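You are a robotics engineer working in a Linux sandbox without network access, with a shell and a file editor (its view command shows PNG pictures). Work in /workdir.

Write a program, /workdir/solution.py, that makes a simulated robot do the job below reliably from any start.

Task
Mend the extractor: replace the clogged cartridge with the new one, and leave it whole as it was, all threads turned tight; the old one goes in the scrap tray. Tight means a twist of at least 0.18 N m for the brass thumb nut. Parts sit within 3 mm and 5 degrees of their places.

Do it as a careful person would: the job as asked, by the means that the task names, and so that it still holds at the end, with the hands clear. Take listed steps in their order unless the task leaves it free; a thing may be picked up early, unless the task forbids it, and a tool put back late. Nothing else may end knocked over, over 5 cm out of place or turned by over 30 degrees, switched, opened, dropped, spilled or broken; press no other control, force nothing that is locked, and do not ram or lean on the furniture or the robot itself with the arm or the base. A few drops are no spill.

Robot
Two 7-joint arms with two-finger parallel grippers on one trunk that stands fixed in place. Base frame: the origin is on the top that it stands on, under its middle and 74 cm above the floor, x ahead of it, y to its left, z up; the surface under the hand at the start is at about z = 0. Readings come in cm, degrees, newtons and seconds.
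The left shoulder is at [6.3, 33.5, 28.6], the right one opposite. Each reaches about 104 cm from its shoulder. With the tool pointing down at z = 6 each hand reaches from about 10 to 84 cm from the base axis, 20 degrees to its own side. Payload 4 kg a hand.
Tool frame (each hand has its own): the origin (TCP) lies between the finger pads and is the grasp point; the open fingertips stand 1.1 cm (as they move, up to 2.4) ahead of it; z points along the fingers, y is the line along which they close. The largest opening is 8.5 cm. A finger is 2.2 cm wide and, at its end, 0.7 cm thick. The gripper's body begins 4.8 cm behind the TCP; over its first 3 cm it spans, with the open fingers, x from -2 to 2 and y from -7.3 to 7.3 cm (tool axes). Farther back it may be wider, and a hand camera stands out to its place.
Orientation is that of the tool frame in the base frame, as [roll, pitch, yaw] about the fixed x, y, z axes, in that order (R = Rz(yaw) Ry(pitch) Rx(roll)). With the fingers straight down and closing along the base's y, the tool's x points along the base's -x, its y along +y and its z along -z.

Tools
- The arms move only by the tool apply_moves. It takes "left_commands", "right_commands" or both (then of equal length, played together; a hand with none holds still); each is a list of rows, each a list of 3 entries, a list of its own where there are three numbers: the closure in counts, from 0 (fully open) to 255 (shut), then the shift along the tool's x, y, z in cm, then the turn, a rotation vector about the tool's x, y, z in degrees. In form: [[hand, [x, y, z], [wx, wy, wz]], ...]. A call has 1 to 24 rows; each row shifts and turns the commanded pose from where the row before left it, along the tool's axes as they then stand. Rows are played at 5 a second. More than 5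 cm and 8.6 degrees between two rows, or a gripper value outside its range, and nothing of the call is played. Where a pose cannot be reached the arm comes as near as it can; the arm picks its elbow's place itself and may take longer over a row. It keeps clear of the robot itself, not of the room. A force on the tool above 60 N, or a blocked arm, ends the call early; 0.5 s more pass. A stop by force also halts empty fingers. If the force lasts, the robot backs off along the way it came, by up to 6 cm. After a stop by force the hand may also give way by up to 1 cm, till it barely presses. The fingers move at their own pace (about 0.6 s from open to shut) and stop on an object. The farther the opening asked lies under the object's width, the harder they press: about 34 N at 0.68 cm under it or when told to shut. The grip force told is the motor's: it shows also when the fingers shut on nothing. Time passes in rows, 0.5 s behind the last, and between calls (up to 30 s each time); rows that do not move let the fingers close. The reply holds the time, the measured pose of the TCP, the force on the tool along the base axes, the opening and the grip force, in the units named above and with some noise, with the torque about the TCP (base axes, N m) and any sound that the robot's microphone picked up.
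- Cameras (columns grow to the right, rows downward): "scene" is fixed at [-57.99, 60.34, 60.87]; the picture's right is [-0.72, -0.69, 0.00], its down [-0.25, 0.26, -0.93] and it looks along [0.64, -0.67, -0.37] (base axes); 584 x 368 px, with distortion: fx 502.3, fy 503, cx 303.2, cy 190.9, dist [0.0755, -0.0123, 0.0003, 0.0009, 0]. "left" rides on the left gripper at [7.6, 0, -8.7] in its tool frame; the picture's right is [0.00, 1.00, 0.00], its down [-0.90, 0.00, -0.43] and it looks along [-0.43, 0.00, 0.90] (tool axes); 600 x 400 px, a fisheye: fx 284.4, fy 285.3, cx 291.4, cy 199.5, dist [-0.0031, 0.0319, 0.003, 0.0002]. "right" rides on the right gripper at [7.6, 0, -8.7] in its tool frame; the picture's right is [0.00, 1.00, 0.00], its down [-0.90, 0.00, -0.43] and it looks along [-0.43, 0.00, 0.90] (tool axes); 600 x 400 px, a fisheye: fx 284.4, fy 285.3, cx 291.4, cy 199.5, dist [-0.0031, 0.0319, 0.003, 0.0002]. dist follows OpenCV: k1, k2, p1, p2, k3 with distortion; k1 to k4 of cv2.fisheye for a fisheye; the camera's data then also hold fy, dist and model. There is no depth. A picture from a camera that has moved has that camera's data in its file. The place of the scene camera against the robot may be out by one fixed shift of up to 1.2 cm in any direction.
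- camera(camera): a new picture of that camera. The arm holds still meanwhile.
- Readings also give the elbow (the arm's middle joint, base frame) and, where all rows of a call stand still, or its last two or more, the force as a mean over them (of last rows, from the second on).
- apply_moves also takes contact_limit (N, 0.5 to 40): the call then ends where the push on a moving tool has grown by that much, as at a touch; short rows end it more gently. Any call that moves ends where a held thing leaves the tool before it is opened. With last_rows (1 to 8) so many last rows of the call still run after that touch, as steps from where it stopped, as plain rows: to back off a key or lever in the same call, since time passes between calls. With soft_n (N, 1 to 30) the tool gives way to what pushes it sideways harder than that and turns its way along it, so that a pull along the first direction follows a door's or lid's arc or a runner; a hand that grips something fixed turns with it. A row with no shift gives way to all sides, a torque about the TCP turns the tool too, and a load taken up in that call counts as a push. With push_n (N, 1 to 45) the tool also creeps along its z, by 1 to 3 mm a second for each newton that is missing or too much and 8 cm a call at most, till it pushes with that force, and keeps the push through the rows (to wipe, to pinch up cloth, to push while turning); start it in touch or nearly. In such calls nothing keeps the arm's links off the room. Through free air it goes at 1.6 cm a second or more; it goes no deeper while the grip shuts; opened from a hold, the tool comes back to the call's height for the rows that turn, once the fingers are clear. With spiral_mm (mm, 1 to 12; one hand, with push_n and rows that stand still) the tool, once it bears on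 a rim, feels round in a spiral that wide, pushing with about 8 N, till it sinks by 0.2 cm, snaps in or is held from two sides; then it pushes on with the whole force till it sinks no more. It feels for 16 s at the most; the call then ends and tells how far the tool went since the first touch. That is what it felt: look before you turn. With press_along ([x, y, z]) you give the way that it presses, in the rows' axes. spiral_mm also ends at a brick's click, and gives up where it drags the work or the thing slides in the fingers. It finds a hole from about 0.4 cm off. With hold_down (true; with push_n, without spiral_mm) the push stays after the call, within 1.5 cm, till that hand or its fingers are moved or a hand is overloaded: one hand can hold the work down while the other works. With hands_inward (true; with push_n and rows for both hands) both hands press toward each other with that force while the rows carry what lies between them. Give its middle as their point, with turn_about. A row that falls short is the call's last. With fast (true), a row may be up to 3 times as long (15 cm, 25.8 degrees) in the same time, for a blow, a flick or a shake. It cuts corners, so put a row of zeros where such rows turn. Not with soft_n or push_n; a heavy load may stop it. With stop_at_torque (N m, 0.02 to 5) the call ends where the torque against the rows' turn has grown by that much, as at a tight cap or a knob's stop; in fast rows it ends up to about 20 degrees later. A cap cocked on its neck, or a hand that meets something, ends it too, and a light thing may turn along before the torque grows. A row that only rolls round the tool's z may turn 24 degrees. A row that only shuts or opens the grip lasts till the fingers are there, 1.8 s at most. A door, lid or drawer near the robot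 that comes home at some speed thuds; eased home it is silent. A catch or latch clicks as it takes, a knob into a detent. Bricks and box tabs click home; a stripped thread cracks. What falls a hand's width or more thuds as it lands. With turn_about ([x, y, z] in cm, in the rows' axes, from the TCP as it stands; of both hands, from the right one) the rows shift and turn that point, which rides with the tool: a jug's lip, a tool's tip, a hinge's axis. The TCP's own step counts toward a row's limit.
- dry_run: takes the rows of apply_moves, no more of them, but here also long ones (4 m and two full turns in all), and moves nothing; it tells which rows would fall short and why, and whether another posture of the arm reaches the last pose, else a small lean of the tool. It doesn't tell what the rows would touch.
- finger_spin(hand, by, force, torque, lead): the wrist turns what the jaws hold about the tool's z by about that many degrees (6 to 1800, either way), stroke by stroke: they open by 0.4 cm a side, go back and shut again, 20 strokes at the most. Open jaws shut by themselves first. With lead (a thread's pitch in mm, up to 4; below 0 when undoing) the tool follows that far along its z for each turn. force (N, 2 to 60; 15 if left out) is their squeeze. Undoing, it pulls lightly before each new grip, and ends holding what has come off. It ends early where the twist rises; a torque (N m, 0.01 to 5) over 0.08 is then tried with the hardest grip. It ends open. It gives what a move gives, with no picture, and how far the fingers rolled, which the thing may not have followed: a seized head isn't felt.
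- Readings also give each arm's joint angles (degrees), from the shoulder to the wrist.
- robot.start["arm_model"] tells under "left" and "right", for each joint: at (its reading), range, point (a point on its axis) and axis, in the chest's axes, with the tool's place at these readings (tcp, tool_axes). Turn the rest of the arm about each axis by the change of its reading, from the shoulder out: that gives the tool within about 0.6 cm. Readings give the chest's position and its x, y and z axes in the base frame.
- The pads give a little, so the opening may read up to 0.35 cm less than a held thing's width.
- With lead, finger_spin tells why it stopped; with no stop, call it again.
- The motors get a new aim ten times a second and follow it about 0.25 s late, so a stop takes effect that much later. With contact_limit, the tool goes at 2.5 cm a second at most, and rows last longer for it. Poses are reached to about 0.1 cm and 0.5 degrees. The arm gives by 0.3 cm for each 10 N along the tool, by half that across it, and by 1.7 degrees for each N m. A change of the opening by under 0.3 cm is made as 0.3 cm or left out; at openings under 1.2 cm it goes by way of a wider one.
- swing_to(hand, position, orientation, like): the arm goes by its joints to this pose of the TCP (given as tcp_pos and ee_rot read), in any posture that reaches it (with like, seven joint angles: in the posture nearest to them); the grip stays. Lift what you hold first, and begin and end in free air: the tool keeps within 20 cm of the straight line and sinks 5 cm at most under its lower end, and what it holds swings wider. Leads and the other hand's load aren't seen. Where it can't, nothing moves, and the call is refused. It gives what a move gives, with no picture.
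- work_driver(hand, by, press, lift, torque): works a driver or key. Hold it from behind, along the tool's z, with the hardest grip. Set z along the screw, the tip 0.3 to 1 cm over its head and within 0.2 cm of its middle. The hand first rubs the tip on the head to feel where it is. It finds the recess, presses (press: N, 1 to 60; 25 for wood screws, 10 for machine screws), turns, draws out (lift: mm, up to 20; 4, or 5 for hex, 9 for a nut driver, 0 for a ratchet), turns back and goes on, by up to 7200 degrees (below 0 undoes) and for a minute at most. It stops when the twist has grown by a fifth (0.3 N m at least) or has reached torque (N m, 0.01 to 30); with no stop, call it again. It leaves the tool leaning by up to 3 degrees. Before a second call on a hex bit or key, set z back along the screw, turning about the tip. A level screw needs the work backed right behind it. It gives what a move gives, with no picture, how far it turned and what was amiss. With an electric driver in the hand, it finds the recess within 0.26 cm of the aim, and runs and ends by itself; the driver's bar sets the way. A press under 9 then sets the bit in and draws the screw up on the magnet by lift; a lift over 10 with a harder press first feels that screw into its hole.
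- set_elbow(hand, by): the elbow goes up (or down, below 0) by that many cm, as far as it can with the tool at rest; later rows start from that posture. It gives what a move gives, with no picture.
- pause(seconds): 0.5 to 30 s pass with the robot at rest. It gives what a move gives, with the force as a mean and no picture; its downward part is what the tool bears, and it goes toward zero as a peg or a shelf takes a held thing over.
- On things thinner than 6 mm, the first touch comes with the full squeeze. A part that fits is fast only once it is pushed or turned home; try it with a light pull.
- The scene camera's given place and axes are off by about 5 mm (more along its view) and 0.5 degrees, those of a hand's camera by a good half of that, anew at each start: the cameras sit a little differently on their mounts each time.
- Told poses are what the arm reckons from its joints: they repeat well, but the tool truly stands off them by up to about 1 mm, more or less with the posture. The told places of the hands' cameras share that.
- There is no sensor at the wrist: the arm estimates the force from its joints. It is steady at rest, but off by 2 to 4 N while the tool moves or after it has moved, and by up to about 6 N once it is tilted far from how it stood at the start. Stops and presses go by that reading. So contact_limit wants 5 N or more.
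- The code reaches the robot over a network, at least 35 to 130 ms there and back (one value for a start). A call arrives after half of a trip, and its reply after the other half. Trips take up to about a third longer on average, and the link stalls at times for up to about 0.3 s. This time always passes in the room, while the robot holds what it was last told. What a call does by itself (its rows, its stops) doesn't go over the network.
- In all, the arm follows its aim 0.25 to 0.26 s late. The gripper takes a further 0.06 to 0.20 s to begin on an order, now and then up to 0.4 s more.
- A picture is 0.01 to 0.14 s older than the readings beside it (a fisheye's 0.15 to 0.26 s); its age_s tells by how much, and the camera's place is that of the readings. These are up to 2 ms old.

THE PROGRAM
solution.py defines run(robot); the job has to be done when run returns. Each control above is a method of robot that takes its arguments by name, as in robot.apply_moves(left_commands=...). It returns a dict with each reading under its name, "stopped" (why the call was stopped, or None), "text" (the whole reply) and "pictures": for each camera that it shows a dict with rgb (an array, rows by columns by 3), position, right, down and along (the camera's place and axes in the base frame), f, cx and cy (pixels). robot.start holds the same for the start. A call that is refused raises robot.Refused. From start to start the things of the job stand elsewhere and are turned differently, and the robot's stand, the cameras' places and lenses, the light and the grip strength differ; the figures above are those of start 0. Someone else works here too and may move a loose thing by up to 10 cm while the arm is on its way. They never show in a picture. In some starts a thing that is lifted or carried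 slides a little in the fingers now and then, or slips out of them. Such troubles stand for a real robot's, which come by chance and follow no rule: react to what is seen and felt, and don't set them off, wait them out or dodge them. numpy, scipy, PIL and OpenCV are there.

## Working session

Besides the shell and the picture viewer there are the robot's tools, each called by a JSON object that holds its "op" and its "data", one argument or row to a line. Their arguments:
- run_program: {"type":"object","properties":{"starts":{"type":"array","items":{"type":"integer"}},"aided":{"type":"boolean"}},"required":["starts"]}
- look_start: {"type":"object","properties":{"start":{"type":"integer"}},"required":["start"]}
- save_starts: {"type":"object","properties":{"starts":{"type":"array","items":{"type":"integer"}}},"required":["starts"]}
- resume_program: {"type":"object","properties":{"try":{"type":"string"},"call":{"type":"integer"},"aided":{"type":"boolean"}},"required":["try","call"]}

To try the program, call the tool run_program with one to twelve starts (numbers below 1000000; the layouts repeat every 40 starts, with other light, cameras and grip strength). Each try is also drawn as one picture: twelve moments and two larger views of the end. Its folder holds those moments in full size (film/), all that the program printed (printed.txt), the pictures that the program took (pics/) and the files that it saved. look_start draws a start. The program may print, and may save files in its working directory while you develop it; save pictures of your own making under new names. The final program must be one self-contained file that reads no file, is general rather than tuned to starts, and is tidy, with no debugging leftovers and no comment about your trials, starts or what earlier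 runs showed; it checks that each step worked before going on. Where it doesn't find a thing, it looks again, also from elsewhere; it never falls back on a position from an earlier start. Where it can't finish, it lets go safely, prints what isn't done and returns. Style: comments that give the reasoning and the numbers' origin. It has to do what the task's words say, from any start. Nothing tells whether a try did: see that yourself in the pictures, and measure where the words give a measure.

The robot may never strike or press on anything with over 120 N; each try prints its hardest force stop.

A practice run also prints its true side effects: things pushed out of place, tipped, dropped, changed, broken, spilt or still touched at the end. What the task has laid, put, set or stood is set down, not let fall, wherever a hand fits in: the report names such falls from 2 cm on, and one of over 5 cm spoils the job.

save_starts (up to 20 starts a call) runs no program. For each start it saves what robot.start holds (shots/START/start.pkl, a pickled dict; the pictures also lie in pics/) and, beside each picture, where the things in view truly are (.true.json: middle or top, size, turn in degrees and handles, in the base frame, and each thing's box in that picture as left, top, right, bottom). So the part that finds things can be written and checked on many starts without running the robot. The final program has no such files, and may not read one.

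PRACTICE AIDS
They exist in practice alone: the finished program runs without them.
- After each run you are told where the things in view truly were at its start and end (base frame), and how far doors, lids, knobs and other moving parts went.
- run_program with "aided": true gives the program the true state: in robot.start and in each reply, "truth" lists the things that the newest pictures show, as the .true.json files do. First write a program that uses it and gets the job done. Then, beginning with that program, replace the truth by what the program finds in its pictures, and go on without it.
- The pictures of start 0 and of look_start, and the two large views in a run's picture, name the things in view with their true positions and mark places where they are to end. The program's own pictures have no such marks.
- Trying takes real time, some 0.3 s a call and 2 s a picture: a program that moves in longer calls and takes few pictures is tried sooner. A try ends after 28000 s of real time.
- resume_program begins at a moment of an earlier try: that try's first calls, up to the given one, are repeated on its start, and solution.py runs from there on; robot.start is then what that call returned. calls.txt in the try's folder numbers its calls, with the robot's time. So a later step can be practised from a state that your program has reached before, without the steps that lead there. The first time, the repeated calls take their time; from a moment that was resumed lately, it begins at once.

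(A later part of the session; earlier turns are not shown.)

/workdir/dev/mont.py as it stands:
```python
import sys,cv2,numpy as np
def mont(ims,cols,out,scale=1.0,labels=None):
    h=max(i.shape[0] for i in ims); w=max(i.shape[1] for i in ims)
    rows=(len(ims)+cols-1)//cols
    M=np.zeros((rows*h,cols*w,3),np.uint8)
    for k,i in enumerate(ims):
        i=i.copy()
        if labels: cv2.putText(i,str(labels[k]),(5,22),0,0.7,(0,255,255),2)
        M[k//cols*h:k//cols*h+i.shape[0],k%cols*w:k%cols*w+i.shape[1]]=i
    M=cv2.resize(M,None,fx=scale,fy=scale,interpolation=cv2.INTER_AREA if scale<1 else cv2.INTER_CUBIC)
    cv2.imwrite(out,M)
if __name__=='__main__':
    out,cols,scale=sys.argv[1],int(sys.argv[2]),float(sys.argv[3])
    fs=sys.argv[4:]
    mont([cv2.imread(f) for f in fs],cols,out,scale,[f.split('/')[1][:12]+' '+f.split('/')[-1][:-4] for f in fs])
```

View /workdir/dev/m1.png

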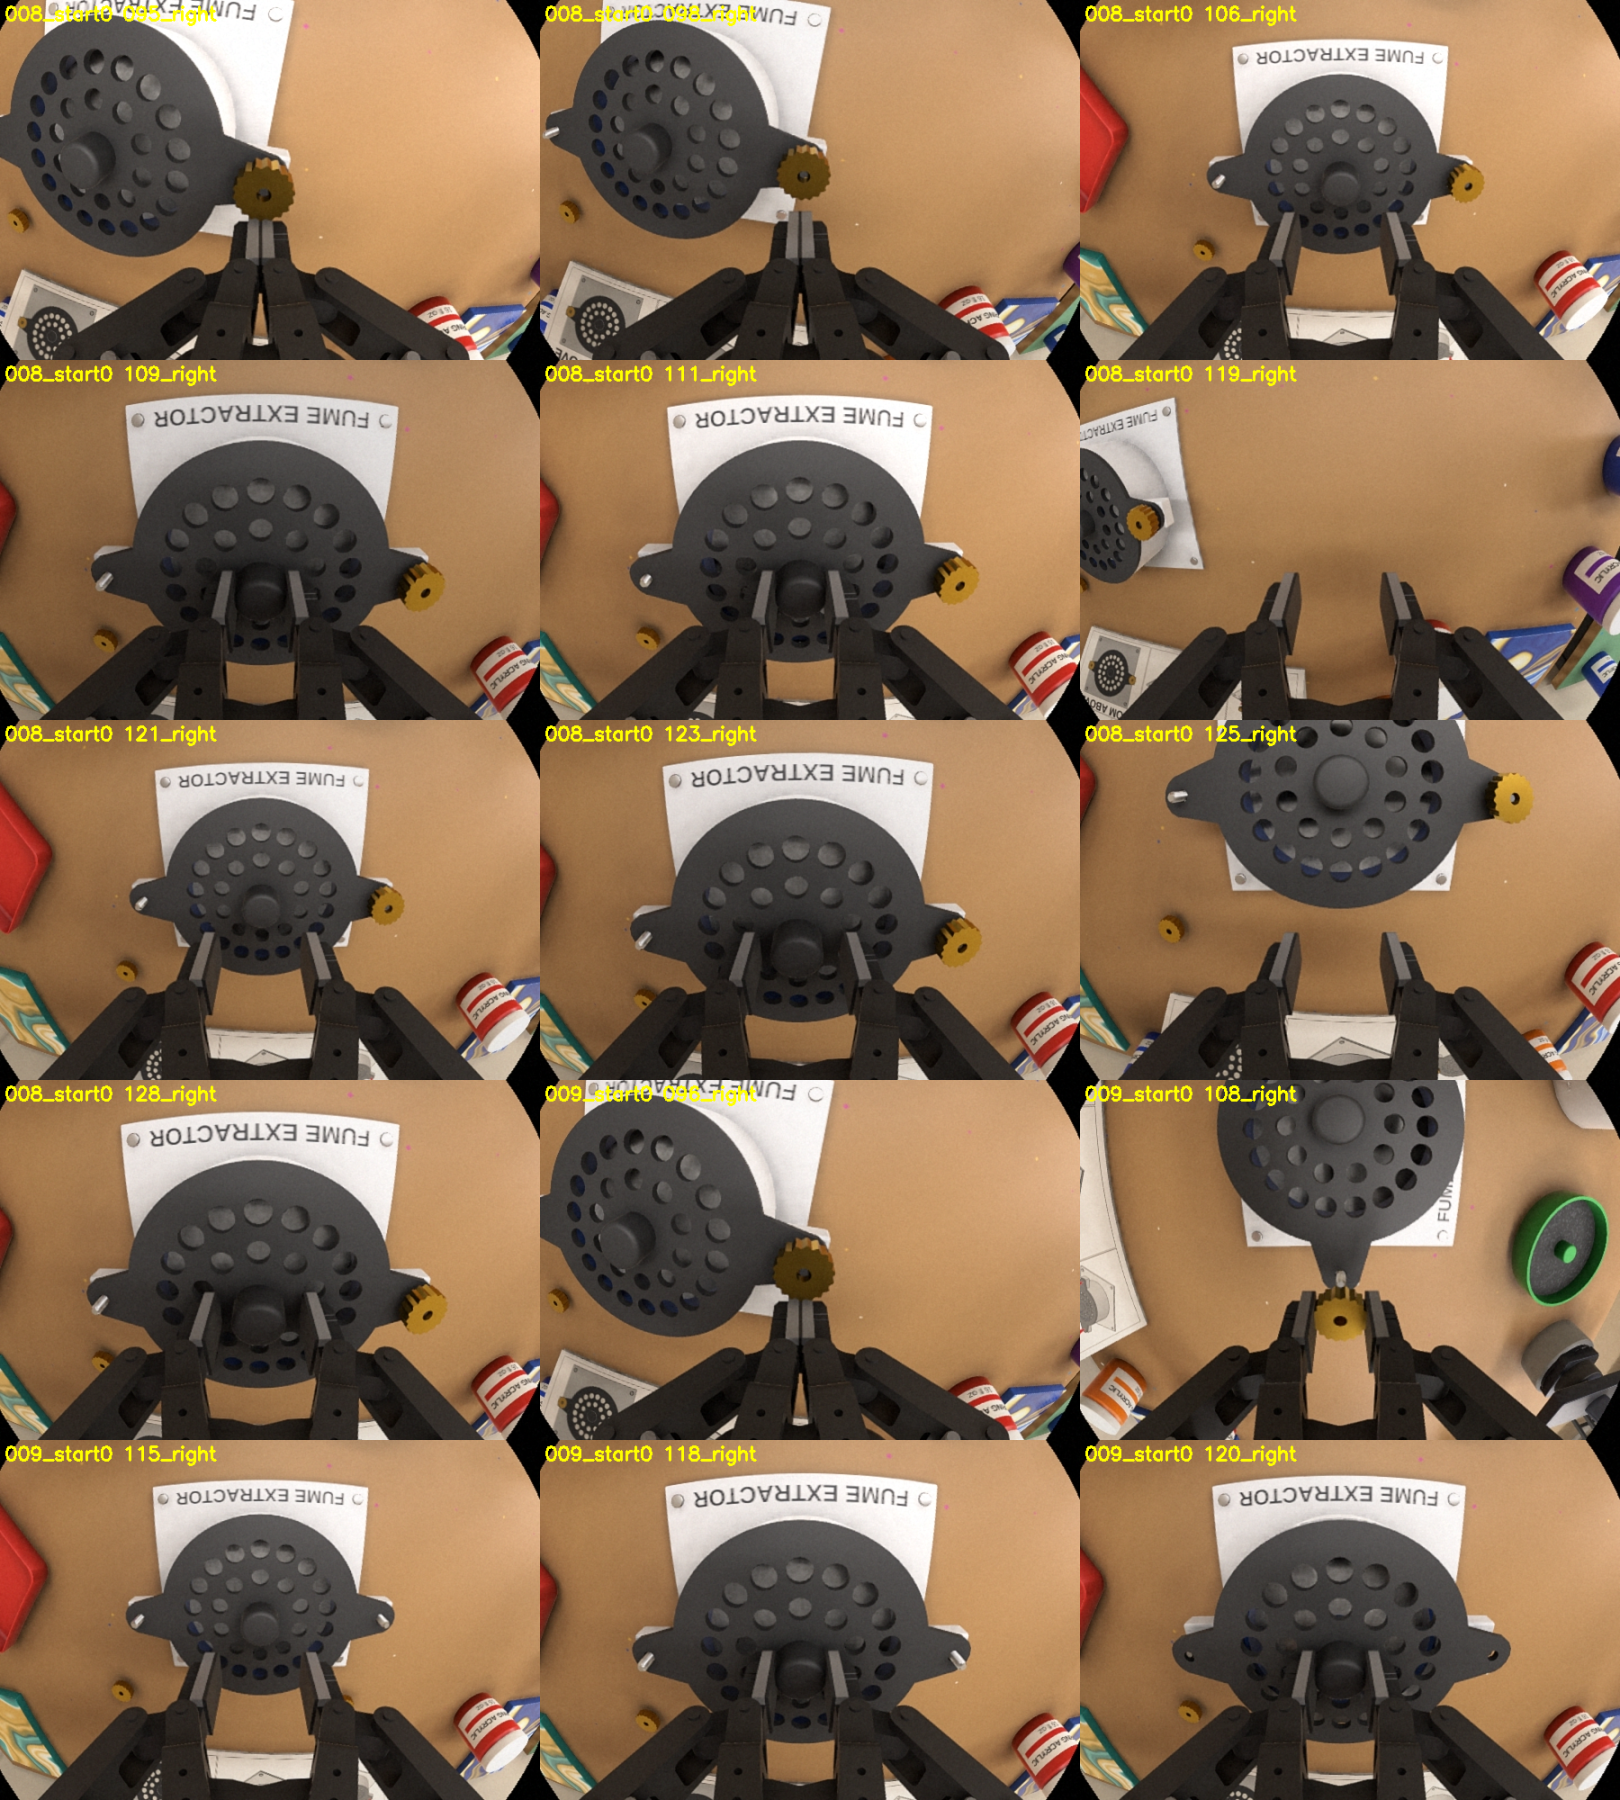

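```bash
cd /workdir && python3 dev/mont.py dev/m1.png 3 0.9 $(ls runs/009_start0/pics/*.png | grep -v 000_| tail -15)
```

```text
(no output)
```

View /workdir/dev/m1.png

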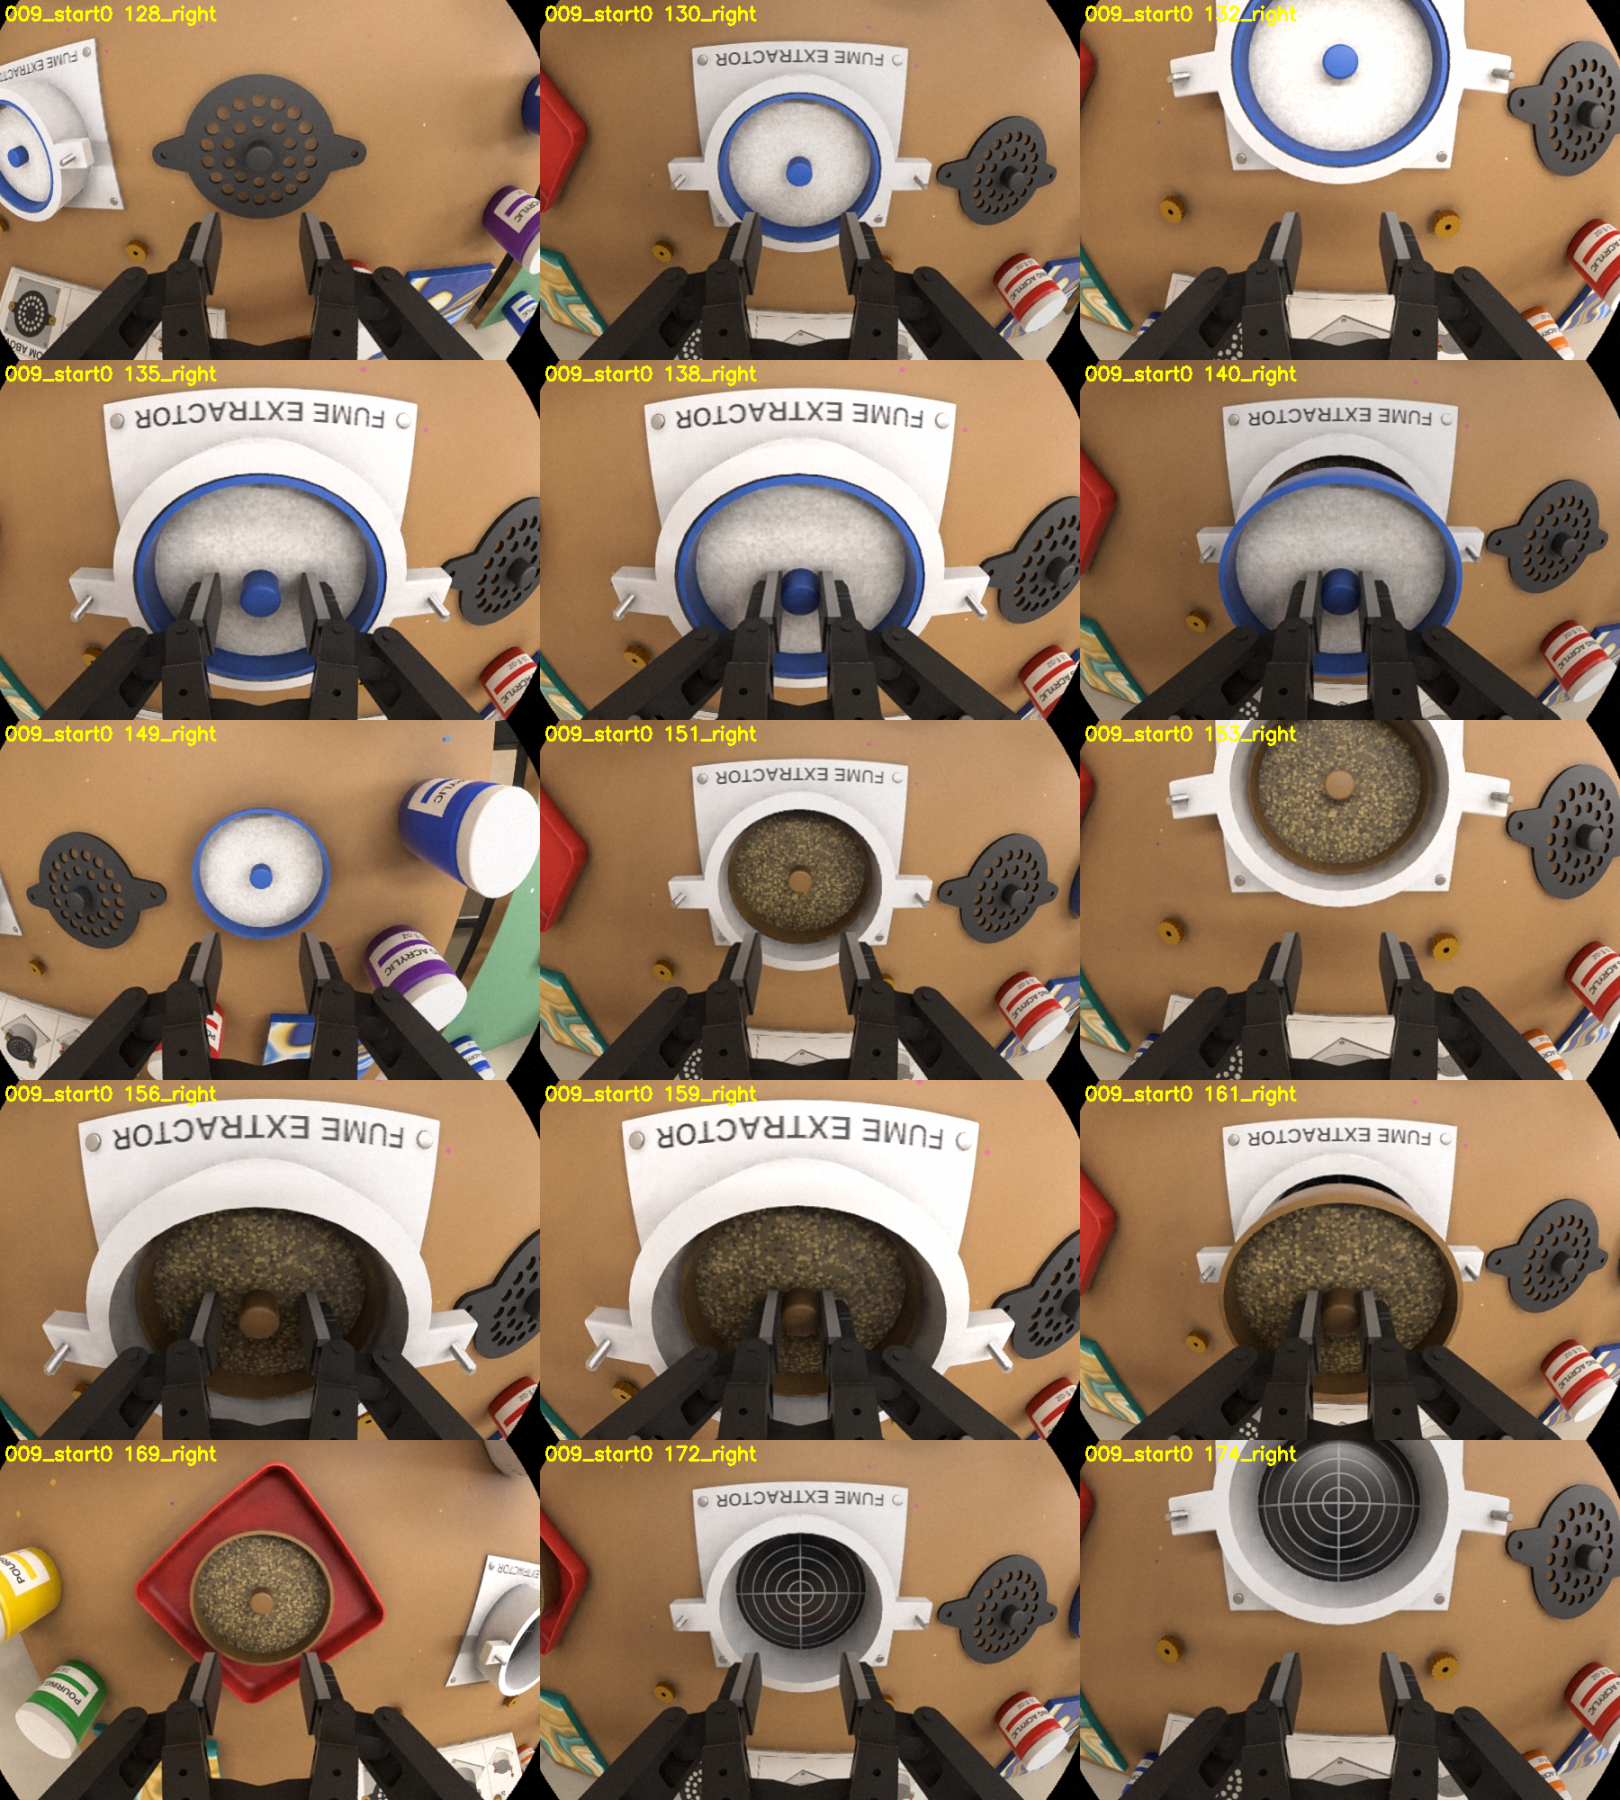

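```bash
cd /workdir && cat > dev/lib1.py <<'EOF'
import numpy as np, cv2
from scipy.spatial.transform import Rotation as Rot
np.set_printoptions(suppress=True,precision=2,linewidth=200)
LOG=open('log.txt','w')
def log(*a): print(*a,file=LOG,flush=True)
def wrap(a): return (a+180)%360-180
def RR(yaw,lean=0,side=0): return Rot.from_euler('xyz',[180+side,lean,yaw],degrees=True).as_matrix()
def extra(r): return [l for l in r['text'].split('\n') if not l.startswith(('left_','right_','chest','time'))]
def T(r,name): return [t for t in r['truth'] if name in t['name'] and 'centre' in t]
class Hand:
    def __init__(s,robot,name):
        s.r=robot; s.n=name; s.last=robot.start; s.grip=0; s.sg=1 if name=='left' else -1
        s.sh=np.array([6,33.*s.sg,28.58])
    def g(s,k): return s.last[s.n+'_'+k]
    def call(s,tool,**k):
        r=getattr(s.r,tool)(**k)
        if 'left_tcp_pos' in r: s.last=r
        return r
    @property
    def pose(s):
        ro,pi,ya=s.g('ee_rot'); return np.r_[s.g('tcp_pos'),ya,pi,wrap(ro-180)]
    def az(s,p): return np.degrees(np.arctan2(p[1]-s.sh[1],p[0]-s.sh[0]))
    def go(s,p,yaw=None,lean=None,step=4.,still=0,**k):
        a=s.pose; b=np.r_[p,a[3] if yaw is None else yaw,a[4] if lean is None else lean,0]
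        q7=-s.sg*s.g('joint angles')[6]
        a[3]=s.az(a)+q7+wrap(a[3]-s.az(a)-q7); b[3]=a[3] if yaw is None else s.az(b)+wrap(b[3]-s.az(b))
        n=int(max(1,np.ceil(np.linalg.norm(b[:3]-a[:3])/step),np.ceil(np.abs(b[3:]-a[3:]).sum()/8)))
        P=[a+(b-a)*t/n for t in range(n+1)]
        rows=[[s.grip,(RR(*u[3:]).T@(v[:3]-u[:3])).tolist(),Rot.from_matrix(RR(*u[3:]).T@RR(*v[3:])).as_rotvec(degrees=True).tolist()] for u,v in zip(P,P[1:])]
        rows+=[[s.grip,[0,0,0],[0,0,0]]]*still
        while rows:
            r=s.call('apply_moves',**{s.n+'_commands':rows[:24]},**k); rows=rows[24:]
            if r['stopped']: break
        e=s.pose-b; e[3]=wrap(e[3])
        s.show('go err %s'%e)
        if np.abs(e[:3]).max()>.4 and not r['stopped']: log('   ',extra(r))
        return r
    def fine(s,p,yaw,lean):
        for i in range(4):
            s.go(p,yaw,lean,still=1)
            if np.linalg.norm(s.pose[:3]-p)<.03: break
    def setgrip(s,g):
        s.grip=g; r=s.call('apply_moves',**{s.n+'_commands':[[g,[0,0,0],[0,0,0]]]}); s.show('grip %d'%g)
    def show(s,tag=''):
        log(s.n[0],tag,'t',s.last['time'],s.pose,'F',s.g('ft_force'),'M',s.g('wrist_torque'),'w',s.g('gripper_width'),s.g('grasp_force'),'q',np.round(s.g('joint angles')).astype(int),'el',round(s.g('elbow')[2]),(s.last['stopped'] or '')[:70])
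    def look(s):
        r=s.call('camera',camera=s.n); log('   T',[(t['centre'],t['yaw'],t['tilt']) for t in T(r,'nut')]); return r
    def elbow(s):
        r=s.call('set_elbow',hand=s.n,by=30); s.show('elbow'); log('   ',extra(r))
EOF
cat > dev/e9.py <<'EOF'
def run(robot):
    L,R=Hand(robot,'left'),Hand(robot,'right')
    E=np.array(T(robot.start,'grille')[0]['centre']); C=T(robot.start,'new')[0]['centre']
    key=int(round(C[0]*10))
    # key: arm, nut side, lean, torque, offsets
    arm,side,lean,tq,offs={180:(R,1,0,.3,[(.4,0),(.3,0),(.2,0),(.1,0),(0,0)]),179:(R,-1,5,.4,[(0,0)]),148:(L,-1,-6,.4,[(0,0)]),
        286:(L,-1,0,.5,[(0,.4),(0,.3),(0,.2),(0,.1),(0,0)]),238:(R,-1,0,1.2,[(-.25,0),(-.15,0),(0,0)])}[key]
    other=L if arm is R else R
    for h in (L,R):
        p=h.pose; h.go([p[0]-3,p[1],37])
    other.go([30,other.sg*(60 if E[1]*other.sg>0 else 33),38],other.sg*30,0); other.elbow()
    N=np.array([E[0],E[1]+9.2*side,7.0]); yaw=arm.az(N)
    arm.go([34,N[1],36],0,0); arm.elbow()
    ax=RR(yaw,lean)[:,2]
    def at(z,o=(0,0)): return np.r_[N[0]+o[0],N[1]+o[1],z]-1.8*ax
    arm.grip=130
    arm.go(at(20),yaw,lean); arm.elbow(); arm.go(at(10),yaw,lean); arm.fine(at(9.5),yaw,lean); arm.look(); arm.go(at(7),yaw,lean,step=1); arm.fine(at(7),yaw,lean)
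    for i in range(6):
        r=arm.call('finger_spin',hand=arm.n,by=-1800,lead=-1.0,force=30); arm.show('spin'); log('   ',extra(r)); arm.look()
        if r['stopped']: break
    arm.grip=255
    p=arm.pose; arm.go(p[:3]+[0,0,2]); arm.look()
    arm.go(at(10),yaw,lean); arm.elbow(); arm.fine(at(9),yaw,lean)
    r=arm.look(); n=min(T(r,'nut'),key=lambda t:np.linalg.norm(np.array(t['centre'])-N)); c=np.array(n['centre'])-[N[0],N[1],9]; log('in hand',c)
    for o in offs:
        o=np.array(o)-c[:2]
        arm.fine(at(8.6-c[2],o),yaw,lean)
        r=arm.go(at(7.2-c[2],o),yaw,lean,step=.1,contact_limit=6); arm.call('pause',seconds=1); arm.show('rest')
        r=arm.look(); n=min(T(r,'nut'),key=lambda t:np.linalg.norm(np.array(t['centre'])-N))
        print('off',o+c[:2],n['centre'],n['tilt'],arm.pose[:3],arm.g('ft_force'))
        if n['centre'][2]<7.9: break
    for i in range(6):
        r=arm.call('finger_spin',hand=arm.n,by=1800,lead=1.0,force=30,torque=tq); arm.show('spin'); log('   ',extra(r)); arm.look()
        if r['stopped']: break
    print(extra(r))
    r=arm.call('finger_spin',hand=arm.n,by=90,lead=1.0,force=30,torque=tq); arm.show('spin'); log('   ',extra(r)); arm.look()
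    arm.grip=130; arm.go(at(7),yaw,lean); arm.fine(at(7),yaw,lean); arm.setgrip(255); arm.call('pause',seconds=1); arm.show('rest')
    for i in range(10):
        arm.call('apply_moves',**{arm.n+'_commands':[[255,[0,0,0],[0,0,1.]]]+[[255,[0,0,0],[0,0,0]]]*3}); arm.show('twist')
        if abs(arm.g('wrist_torque')[2])>.5: break
    arm.setgrip(130); arm.show('open'); arm.go(at(14)); arm.look()
EOF
cat dev/lib1.py dev/e9.py > solution.py
```

```text
(no output)
```

{"op": "run_program", "data": {
  "starts": [17,25,26,4,12],
  "aided": true
}}

```text
start 17: the program ran to its end; ended at 488 s after 91 calls; force stops 0; side effects: none; picture: runs/013_start17/film.png
truly, at the start (base frame, cm): new cartridge middle [18.0, 0.0, 1.5], turned 26.0 degrees; blue prefilter middle [30.0, -25.0, 4.5], turned -90.0 degrees; black grille middle [30.0, -25.0, 6.9], turned -90.0 degrees; brass thumb nut middle [30.0, -15.8, 7.0], turned -90.0 degrees; brass thumb nut middle [30.0, -34.2, 7.0], turned -90.0 degrees; scrap tray top [21.2, -52.7, 0.4], turned -109.0 degrees; blue paint jar middle [68.0, -56.0, 5.1], turned -106.0 degrees; red paint jar middle [50.0, 11.0, 5.1], turned -74.0 degrees; leaflet middle [61.1, -24.3, 13.3], turned -85.0 degrees; scrap tray middle [21.2, -52.7, 1.5], turned -109.0 degrees; green paint jar middle [38.0, -85.0, 5.1], turned -79.0 degrees; dried pour middle [59.0, -77.0, 0.9], turned -93.0 degrees; orange paint jar middle [68.0, 8.0, 5.1], turned -110.0 degrees
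truly, at the end (base frame, cm): new cartridge middle [18.0, 0.0, 1.5], turned 26.0 degrees; blue prefilter middle [30.0, -25.0, 4.5], turned -90.0 degrees; black grille middle [30.0, -25.0, 6.9], turned -90.0 degrees; brass thumb nut middle [30.0, -15.8, 6.9], turned 68.0 degrees; brass thumb nut middle [30.0, -34.2, 7.0], turned -90.0 degrees; scrap tray top [21.2, -52.7, 0.4], turned -109.0 degrees; leaflet middle [61.1, -24.3, 13.3], turned -85.0 degrees; blue paint jar middle [24.0, 37.0, 5.1], turned -102.0 degrees; purple paint jar middle [40.0, 36.0, 5.1], turned -100.0 degrees; red paint jar middle [50.0, 11.0, 5.1], turned -74.0 degrees; scrap tray middle [21.2, -52.7, 1.5], turned -109.0 degrees
off [0.4 0. ] [30.4, -15.8, 8.2] 1 [ 30.44 -15.88   9.96] [-0.6, -1.4, 2.6]
off [0.3 0. ] [30.3, -15.9, 8.2] 1 [ 30.32 -15.89   9.98] [-0.2, 1.9, 1.1]
off [0.2 0. ] [30.3, -15.8, 8.2] 1 [ 30.28 -15.87   9.95] [1.2, 1.1, 3.9]
off [0.1 0. ] [30.1, -15.9, 8.2] 1 [ 30.12 -15.95   9.97] [0.1, 1.7, 2.7]
off [0. 0.] [30.0, -15.8, 7.6] 0 [ 29.98 -15.88   9.37] [-3.0, 3.6, 2.3]
['fingers rolled: 515.0', 'strokes: 5', 'stopped: the twist at the wrist rose to the torque asked for']

start 25: the program ran to its end; ended at 401 s after 71 calls; force stops 0; side effects: none; picture: runs/013_start25/film.png
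truly, at the start (base frame, cm): new cartridge middle [17.9, -11.7, 1.5], turned -20.0 degrees; blue prefilter middle [25.0, -30.0, 4.5], turned -90.0 degrees; black grille middle [25.0, -30.0, 6.9], turned -90.0 degrees; brass thumb nut middle [25.0, -20.8, 7.0], turned -90.0 degrees; brass thumb nut middle [25.0, -39.2, 7.0], turned -90.0 degrees; scrap tray top [21.8, -58.4, 0.4], turned -103.0 degrees; blue paint jar middle [63.0, -61.0, 5.1], turned -106.0 degrees; red paint jar middle [45.0, 6.0, 5.1], turned -74.0 degrees; scrap tray middle [21.8, -58.4, 1.5], turned -103.0 degrees; orange paint jar middle [63.0, 3.0, 5.1], turned -110.0 degrees; leaflet middle [52.0, -29.6, 13.3], turned -70.0 degrees; dried pour middle [54.0, -82.0, 0.9], turned -93.0 degrees; green paint jar middle [33.0, -90.0, 5.1], turned -79.0 degrees
truly, at the end (base frame, cm): new cartridge middle [17.9, -11.7, 1.5], turned -20.0 degrees; blue prefilter middle [25.0, -30.0, 4.5], turned -90.0 degrees; black grille middle [25.0, -30.0, 6.9], turned -90.0 degrees; brass thumb nut middle [25.0, -20.8, 7.0], turned -90.0 degrees; brass thumb nut middle [25.0, -39.2, 7.3], turned 83.0 degrees; scrap tray top [21.8, -58.4, 0.4], turned -103.0 degrees; scrap tray middle [21.8, -58.4, 1.5], turned -103.0 degrees; leaflet middle [52.0, -29.6, 13.3], turned -70.0 degrees; purple paint jar middle [35.0, 31.0, 5.1], turned -100.0 degrees; blue paint jar middle [19.0, 32.0, 5.1], turned -102.0 degrees; blue paint jar middle [63.0, -61.0, 5.1], turned -106.0 degrees
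off [0. 0.] [25.0, -39.2, 7.7] 7 [ 25.15 -39.24   9.47] [-0.7, -0.2, 0.3]
['fingers rolled: 96.0', 'strokes: 6', 'stopped: the arm has no room for the strokes']

start 26: the program ran to its end; ended at 341 s after 66 calls; force stops 0; side effects: none; picture: runs/013_start26/film.png
truly, at the start (base frame, cm): new cartridge middle [14.8, -8.2, 1.5], turned 46.0 degrees; blue prefilter middle [25.0, -30.0, 4.5], turned -90.0 degrees; black grille middle [25.0, -30.0, 6.9], turned -90.0 degrees; brass thumb nut middle [25.0, -20.8, 7.0], turned -90.0 degrees; brass thumb nut middle [25.0, -39.2, 7.0], turned -90.0 degrees; scrap tray top [10.5, -60.4, 0.4], turned -129.0 degrees; blue paint jar middle [63.0, -61.0, 5.1], turned -106.0 degrees; red paint jar middle [45.0, 6.0, 5.1], turned -74.0 degrees; dried pour middle [54.0, -82.0, 0.9], turned -93.0 degrees; orange paint jar middle [63.0, 3.0, 5.1], turned -110.0 degrees; leaflet middle [55.0, -25.4, 13.3], turned -89.0 degrees; green paint jar middle [33.0, -90.0, 5.1], turned -79.0 degrees; scrap tray middle [10.5, -60.4, 1.5], turned -129.0 degrees
truly, at the end (base frame, cm): new cartridge middle [14.8, -8.2, 1.5], turned 46.0 degrees; blue prefilter middle [25.0, -30.0, 4.5], turned -90.0 degrees; black grille middle [25.0, -30.0, 6.9], turned -90.0 degrees; brass thumb nut middle [25.0, -20.8, 7.0], turned -90.0 degrees; brass thumb nut middle [27.5, -46.3, 0.8], turned 145.0 degrees; scrap tray top [10.5, -60.4, 0.4], turned -129.0 degrees; scrap tray middle [10.5, -60.4, 1.5], turned -129.0 degrees; leaflet middle [55.0, -25.4, 13.3], turned -89.0 degrees; green paint jar middle [33.0, -90.0, 5.1], turned -79.0 degrees
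off [0. 0.] [27.5, -46.3, 0.8] 180 [ 24.28 -39.69  10.49] [0.4, 0.0, 0.7]
['fingers rolled: 0.0', 'strokes: 0', 'stopped: the jaws are shut, and hold nothing']

start 4: the program ran to its end; ended at 538 s after 86 calls; force stops 0; side effects: none; picture: runs/013_start4/film.png
truly, at the start (base frame, cm): new cartridge middle [28.6, 51.6, 1.5], turned -150.0 degrees; blue prefilter middle [30.0, 15.0, 4.5], turned -90.0 degrees; black grille middle [30.0, 15.0, 6.9], turned -90.0 degrees; brass thumb nut middle [30.0, 24.2, 7.0], turned -90.0 degrees; brass thumb nut middle [30.0, 5.8, 7.0], turned -90.0 degrees; scrap tray top [27.0, -20.9, 0.4], turned -100.0 degrees; leaflet middle [52.3, 13.7, 13.3], turned -88.0 degrees; red paint jar middle [50.0, 51.0, 5.1], turned -74.0 degrees; orange paint jar middle [68.0, 48.0, 5.1], turned -110.0 degrees; purple paint jar middle [40.0, 76.0, 5.1], turned -100.0 degrees; blue paint jar middle [68.0, -16.0, 5.1], turned -106.0 degrees; dried pour middle [63.0, 70.0, 0.9], turned -95.0 degrees
truly, at the end (base frame, cm): new cartridge middle [28.6, 51.6, 1.5], turned -150.0 degrees; blue prefilter middle [30.0, 15.0, 4.5], turned -90.0 degrees; black grille middle [30.0, 15.0, 6.9], turned -90.0 degrees; brass thumb nut middle [30.0, 24.2, 7.0], turned -90.0 degrees; brass thumb nut middle [30.0, 5.8, 6.9], turned -167.0 degrees; scrap tray top [27.0, -20.9, 0.4], turned -100.0 degrees; leaflet middle [52.3, 13.7, 13.3], turned -88.0 degrees; scrap tray middle [27.0, -20.9, 1.5], turned -100.0 degrees; green paint jar middle [38.0, -45.0, 5.1], turned -79.0 degrees; yellow paint jar middle [23.0, -47.0, 5.1], turned -85.0 degrees
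off [0.  0.4] [29.9, 6.2, 8.1] 1 [29.88  6.31  9.89] [-1.0, 1.2, 0.1]
off [0.  0.3] [29.9, 6.1, 8.1] 1 [29.83  6.22  9.9 ] [-1.4, -0.4, 0.6]
off [0.  0.2] [30.0, 6.0, 8.1] 1 [29.9   6.12  9.9 ] [-0.4, -0.6, 0.1]
off [0.  0.1] [30.0, 5.8, 7.6] 0 [29.84  5.98  9.31] [-2.1, -3.8, -1.3]
['fingers rolled: 637.0', 'strokes: 6', 'stopped: the twist at the wrist rose to the torque asked for']

start 12: the program ran to its end; ended at 490 s after 79 calls; force stops 0; side effects: none; picture: runs/013_start12/film.png
truly, at the start (base frame, cm): new cartridge middle [23.8, 50.5, 1.5], turned 63.0 degrees; blue prefilter middle [30.0, 25.0, 4.5], turned -90.0 degrees; black grille middle [30.0, 25.0, 6.9], turned -90.0 degrees; brass thumb nut middle [30.0, 34.2, 7.0], turned -90.0 degrees; brass thumb nut middle [30.0, 15.8, 7.0], turned -90.0 degrees; scrap tray top [33.1, -7.9, 0.4], turned -103.0 degrees; red paint jar middle [50.0, 61.0, 5.1], turned -74.0 degrees; scrap tray middle [33.1, -7.9, 1.5], turned -103.0 degrees; orange paint jar middle [68.0, 58.0, 5.1], turned -110.0 degrees; blue paint jar middle [68.0, -6.0, 5.1], turned -106.0 degrees; leaflet middle [64.6, 22.4, 13.3], turned -86.0 degrees; purple paint jar middle [40.0, 86.0, 5.1], turned -100.0 degrees
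truly, at the end (base frame, cm): new cartridge middle [23.8, 50.5, 1.5], turned 63.0 degrees; blue prefilter middle [30.0, 25.0, 4.5], turned -90.0 degrees; black grille middle [30.0, 25.0, 6.9], turned -90.0 degrees; brass thumb nut middle [30.0, 34.2, 7.0], turned -90.0 degrees; brass thumb nut middle [30.0, 15.8, 6.9], turned 39.0 degrees; scrap tray top [33.1, -7.9, 0.4], turned -103.0 degrees; scrap tray middle [33.1, -7.9, 1.5], turned -103.0 degrees; leaflet middle [64.6, 22.4, 13.3], turned -86.0 degrees; red paint jar middle [50.0, 61.0, 5.1], turned -74.0 degrees; blue paint jar middle [24.0, 87.0, 5.1], turned -102.0 degrees; purple paint jar middle [40.0, 86.0, 5.1], turned -100.0 degrees
off [-0.25  0.  ] [29.8, 15.7, 8.2] 1 [29.77 15.7  10.12] [0.0, 0.3, 0.3]
off [-0.15  0.  ] [29.8, 15.7, 8.2] 1 [29.83 15.68 10.14] [-0.4, 0.7, 0.3]
off [0. 0.] [30.0, 15.8, 7.6] 0 [29.99 15.76  9.55] [0.3, 3.0, 2.0]
['fingers rolled: 540.0', 'strokes: 6', 'stopped: it turns too hard, or the strokes slip, at about 0.72 N m']
```

```bash
cd /workdir && ls runs/013_start17; cut -c1-260 runs/013_start17/log.txt | grep -v "^r go\|^l go" | head -90; head -12 runs/013_start17/log.txt | cut -c1-260
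```

```text
calls.txt
film
film.png
log.txt
pics
printed.txt
solution.py
l elbow t 9.1 [29.93 32.95 37.98 30.2   0.3   0.  ] F [1.6, -1.0, 0.8] M [0.25, 0.46, 0.23] w 8.51 0.1 q [ 38 -13  29 103   6  89 -40] el 70 
    ['left hand out of reach, approached as far as the arm can: row 1']
r elbow t 15.2 [ 33.98 -15.88  35.99   0.1    0.2    0.  ] F [-2.0, 0.8, 2.8] M [0.17, -0.32, 0.0] w 8.51 0.1 q [ 25   2  -7  94   0  83 -31] el 71 
    ['right hand out of reach, approached as far as the arm can: row 1']
r elbow t 17.6 [ 30.06 -15.76  21.83  35.5    0.    -0.1 ] F [0.2, 1.9, 2.0] M [-0.06, 0.22, -0.13] w 4.12 0.1 q [ 26   5 -11 119   1  56  -2] el 70 
    ['right hand out of reach, approached as far as the arm can: row 1']
   T [([30.0, -15.8, 7.0], -90.0, 0), ([30.0, -34.2, 7.0], -90.0, 0)]
r spin t 89.3 [ 30.04 -15.77   8.94 -94.8    0.4   -0.2 ] F [-1.8, 0.5, 4.0] M [0.2, -0.31, -0.03] w 3.84 0.1 q [-14  46 -74 130  59  52 166] el 59 
    ['fingers rolled: -770.0', 'strokes: 5']
   T [([30.0, -15.8, 7.2], -28.0, 0), ([30.0, -34.2, 7.0], -90.0, 0)]
r spin t 158.8 [ 30.04 -15.87   9.17 -95.2   -0.3   -0.2 ] F [-1.6, 0.4, 3.9] M [-0.02, -0.26, -0.01] w 3.75 0.1 q [-14  47 -75 130  59  55 165] el 58 
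    ['fingers rolled: -720.0', 'strokes: 5']
   T [([30.0, -15.8, 7.4], -28.0, 0), ([30.0, -34.2, 7.0], -90.0, 0)]
r spin t 225.8 [ 29.97 -15.8    9.88 -95.3   -0.4    0.2 ] F [-1.7, 1.0, 1.6] M [-0.05, -0.22, -0.09] w 2.44 39.0 q [-14  46 -76 129  58  55 165] el 58 it has come off its thread and is still held
    ['fingers rolled: -720.0', 'strokes: 5', 'stopped: it has come off its thread and is still held']
   T [([29.9, -15.8, 8.1], -28.0, 1), ([30.0, -34.2, 7.0], -90.0, 0)]
   T [([29.9, -15.9, 10.1], -28.0, 1), ([30.0, -34.2, 7.0], -90.0, 0)]
r elbow t 234.5 [ 29.99 -15.73  11.92  35.9    0.1    0.1 ] F [0.4, 2.1, 0.7] M [0.01, 0.17, -0.05] w 2.44 38.8 q [ 19  18 -20 129  11  35 -11] el 69 
    ['right hand out of reach, approached as far as the arm can: row 1']
   T [([30.0, -15.7, 8.9], 103.0, 1), ([30.0, -34.2, 7.0], -90.0, 0)]
in hand [ 0.   0.1 -0.1]
r rest t 245.2 [ 30.44 -15.88   9.96  35.9    0.1    0.1 ] F [-0.6, -1.4, 2.6] M [0.27, -0.07, 0.08] w 2.44 38.3 q [ 20  21 -19 130  13  31 -12] el 68 
   T [([30.4, -15.8, 8.2], 103.0, 1), ([30.0, -34.2, 7.0], -90.0, 0)]
r rest t 253.1 [ 30.32 -15.89   9.98  35.4    0.1    0.1 ] F [-0.2, 1.9, 1.1] M [-0.13, 0.11, 0.14] w 2.44 38.9 q [ 20  21 -19 130  13  31 -13] el 68 
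   T [([30.3, -15.9, 8.2], 103.0, 1), ([30.0, -34.2, 7.0], -90.0, 0)]
r rest t 260.8 [ 30.28 -15.87   9.95  35.8    0.1   -0.1 ] F [1.2, 1.1, 3.9] M [-0.01, 0.19, 0.04] w 2.44 38.2 q [ 20  21 -18 130  13  31 -13] el 68 
   T [([30.3, -15.8, 8.2], 103.0, 1), ([30.0, -34.2, 7.0], -90.0, 0)]
r rest t 267.9 [ 30.12 -15.95   9.97  35.8    0.1   -0.1 ] F [0.1, 1.7, 2.7] M [-0.18, 0.05, 0.01] w 2.44 38.7 q [ 20  21 -18 130  13  30 -13] el 68 
   T [([30.1, -15.9, 8.2], 103.0, 1), ([30.0, -34.2, 7.0], -90.0, 0)]
r rest t 277.0 [ 29.98 -15.88   9.37  35.6   -0.1    0.2 ] F [-3.0, 3.6, 2.3] M [0.03, -0.18, 0.05] w 2.44 38.2 q [ 21  22 -18 131  13  29 -14] el 68 
   T [([30.0, -15.8, 7.6], 103.0, 0), ([30.0, -34.2, 7.0], -90.0, 0)]
r spin t 341.9 [ 30.01 -15.86   9.13 164.4   -0.3   -0.7 ] F [1.7, 1.6, 2.6] M [0.1, 0.23, -0.01] w 3.75 0.0 q [  83   34   67  134  -49   43 -175] el 63 
    ['fingers rolled: 950.0', 'strokes: 6']
   T [([30.0, -15.8, 7.3], -128.0, 0), ([30.0, -34.2, 7.0], -90.0, 0)]
r spin t 401.6 [ 29.93 -15.83   8.86 164.5    0.    -0.5 ] F [-0.9, 0.4, 0.5] M [0.12, -0.11, -0.08] w 3.75 0.1 q [  83   34   66  134  -50   43 -175] el 63 
    ['fingers rolled: 720.0', 'strokes: 5']
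   T [([30.0, -15.8, 7.1], -128.0, 0), ([30.0, -34.2, 7.0], -90.0, 0)]
r spin t 456.1 [  29.98  -15.82    8.7  -129.3     1.2     0.1 ] F [0.0, 3.6, 3.5] M [-0.36, -0.05, 0.03] w 3.75 0.0 q [  70   25   45  134  -36   32 -125] el 66 the twist at the wrist rose to the torque asked for
    ['fingers rolled: 515.0', 'strokes: 5', 'stopped: the twist at the wrist rose to the torque asked for']
   T [([30.0, -15.8, 6.9], 73.0, 0), ([30.0, -34.2, 7.0], -90.0, 0)]
r spin t 467.9 [  29.99  -15.8     8.68 -131.6     1.1     0.  ] F [-1.2, 0.9, 2.8] M [0.18, -0.21, 0.03] w 3.75 0.1 q [  70   26   46  134  -37   32 -127] el 66 the twist at the wrist rose to the torque asked for
    ['fingers rolled: 1.0', 'strokes: 2', 'stopped: the twist at the wrist rose to the torque asked for']
   T [([30.0, -15.8, 6.9], 70.0, 0), ([30.0, -34.2, 7.0], -90.0, 0)]
r grip 255 t 477.0 [ 30.02 -15.81   8.81  35.6   -0.1   -0.1 ] F [0.9, 1.2, 3.0] M [-0.38, 0.15, 0.08] w 2.6 39.1 q [ 34  21  -2 132   2  27  -2] el 68 
r rest t 478.6 [ 30.02 -15.81   8.81  35.7   -0.1   -0.1 ] F [1.1, 1.0, 2.7] M [-0.38, 0.16, 0.21] w 2.6 38.4 q [ 34  21  -2 132   2  27  -2] el 68 
r twist t 479.9 [ 30.02 -15.82   8.8   35.1   -0.1    0.2 ] F [1.2, 0.1, 3.1] M [-0.42, 0.02, 0.42] w 2.6 38.7 q [ 34  21  -2 132   1  27  -1] el 68 
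r twist t 481.3 [ 30.02 -15.81   8.79  34.3   -0.1   -0.1 ] F [1.4, 0.4, 3.5] M [-0.41, 0.0, 0.41] w 2.6 38.9 q [ 34  21  -2 132   1  27  -2] el 68 
r twist t 482.7 [ 30.03 -15.8    8.78  33.3   -0.1   -0.1 ] F [0.8, 0.4, 2.6] M [-0.48, -0.21, 0.23] w 2.6 38.9 q [ 35  21  -1 132   1  27  -3] el 68 
r twist t 484.3 [ 30.04 -15.8    8.77  32.2    0.    -0.1 ] F [0.4, 1.2, 2.5] M [-0.51, -0.11, 0.49] w 2.6 39.0 q [ 35  21  -1 132   1  27  -4] el 68 
r twist t 485.6 [ 30.01 -15.8    8.75  31.4    0.    -0.1 ] F [-0.5, 0.9, 2.3] M [-0.52, -0.09, 0.55] w 2.6 38.6 q [ 35  21  -1 132   1  27  -5] el 68 
r grip 130 t 486.6 [ 30.02 -15.74   8.83  30.8    0.     0.4 ] F [-1.0, 1.7, 1.2] M [-0.13, -0.02, 0.14] w 4.21 0.0 q [ 34  21  -1 132   0  27  -4] el 68 
r open t 486.6 [ 30.02 -15.74   8.83  30.8    0.     0.4 ] F [-1.0, 1.7, 1.2] M [-0.13, -0.02, 0.14] w 4.21 0.0 q [ 34  21  -1 132   0  27  -4] el 68 
   T [([30.0, -15.8, 6.9], 68.0, 0), ([30.0, -34.2, 7.0], -90.0, 0)]
l go err [-0.04  0.03 -0.01 -0.1   0.1  -0.1 ] t 0.8 [ 42.7   -4.77  36.99 179.8    0.2   -0.1 ] F [-0.1, 0.4, -0.7] M [0.19, 0.07, 0.07] w 8.51 0.1 q [ 48  30   4  54  -2  96 136] el 65 
r go err [-0.01  0.08  0.06 -0.1   0.1   0.1 ] t 1.7 [ 41.6  -55.56  37.06 179.9    0.1    0.1 ] F [-0.3, 2.8, 1.1] M [-0.09, -0.06, -0.08] w 8.51 0.1 q [  -9   16   33   78   -8   88 -139] el 69 
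l go err [-0.07 -0.01 -0.02  0.2   0.3   0.1 ] t 8.3 [29.93 32.99 37.98 30.2   0.3   0.1 ] F [1.4, -0.5, 1.2] M [0.19, 0.43, 0.24] w 8.51 0.0 q [ 38 -13  29 103   6  89 -40] el 70 
l elbow t 9.1 [29.93 32.95 37.98 30.2   0.3   0.  ] F [1.6, -1.0, 0.8] M [0.25, 0.46, 0.23] w 8.51 0.1 q [ 38 -13  29 103   6  89 -40] el 70 
    ['left hand out of reach, approached as far as the arm can: row 1']
r go err [-0.02 -0.03 -0.03  0.3   0.2  -0.1 ] t 14.3 [ 33.98 -15.83  35.97   0.3    0.2   -0.1 ] F [-2.2, 1.0, 2.5] M [0.14, -0.34, 0.0] w 8.51 0.0 q [ 25   3  -7  94   0  84 -31] el 71 
r elbow t 15.2 [ 33.98 -15.88  35.99   0.1    0.2    0.  ] F [-2.0, 0.8, 2.8] M [0.17, -0.32, 0.0] w 8.51 0.1 q [ 25   2  -7  94   0  83 -31] el 71 
    ['right hand out of reach, approached as far as the arm can: row 1']
r go err [ 0.03  0.05  0.01  0.07  0.1  -0.1 ] t 16.7 [ 30.03 -15.75  21.81  35.7    0.1   -0.1 ] F [-0.5, 1.9, 2.2] M [-0.07, 0.09, -0.11] w 4.12 0.1 q [ 26   5 -11 119   1  56  -1] el 70 
r elbow t 17.6 [ 30.06 -15.76  21.83  35.5    0.    -0.1 ] F [0.2, 1.9, 2.0] M [-0.06, 0.22, -0.13] w 4.12 0.1 q [ 26   5 -11 119   1  56  -2] el 70 
    ['right hand out of reach, approached as far as the arm can: row 1']
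r go err [-0.03  0.02 -0.02 -0.13  0.1   0.  ] t 18.8 [ 29.97 -15.78  11.78  35.5    0.1    0.  ] F [-2.8, 1.7, 1.5] M [0.01, -0.33, -0.06] w 4.12 0.0 q [ 28  17 -10 129   5  34  -6] el 69 
```

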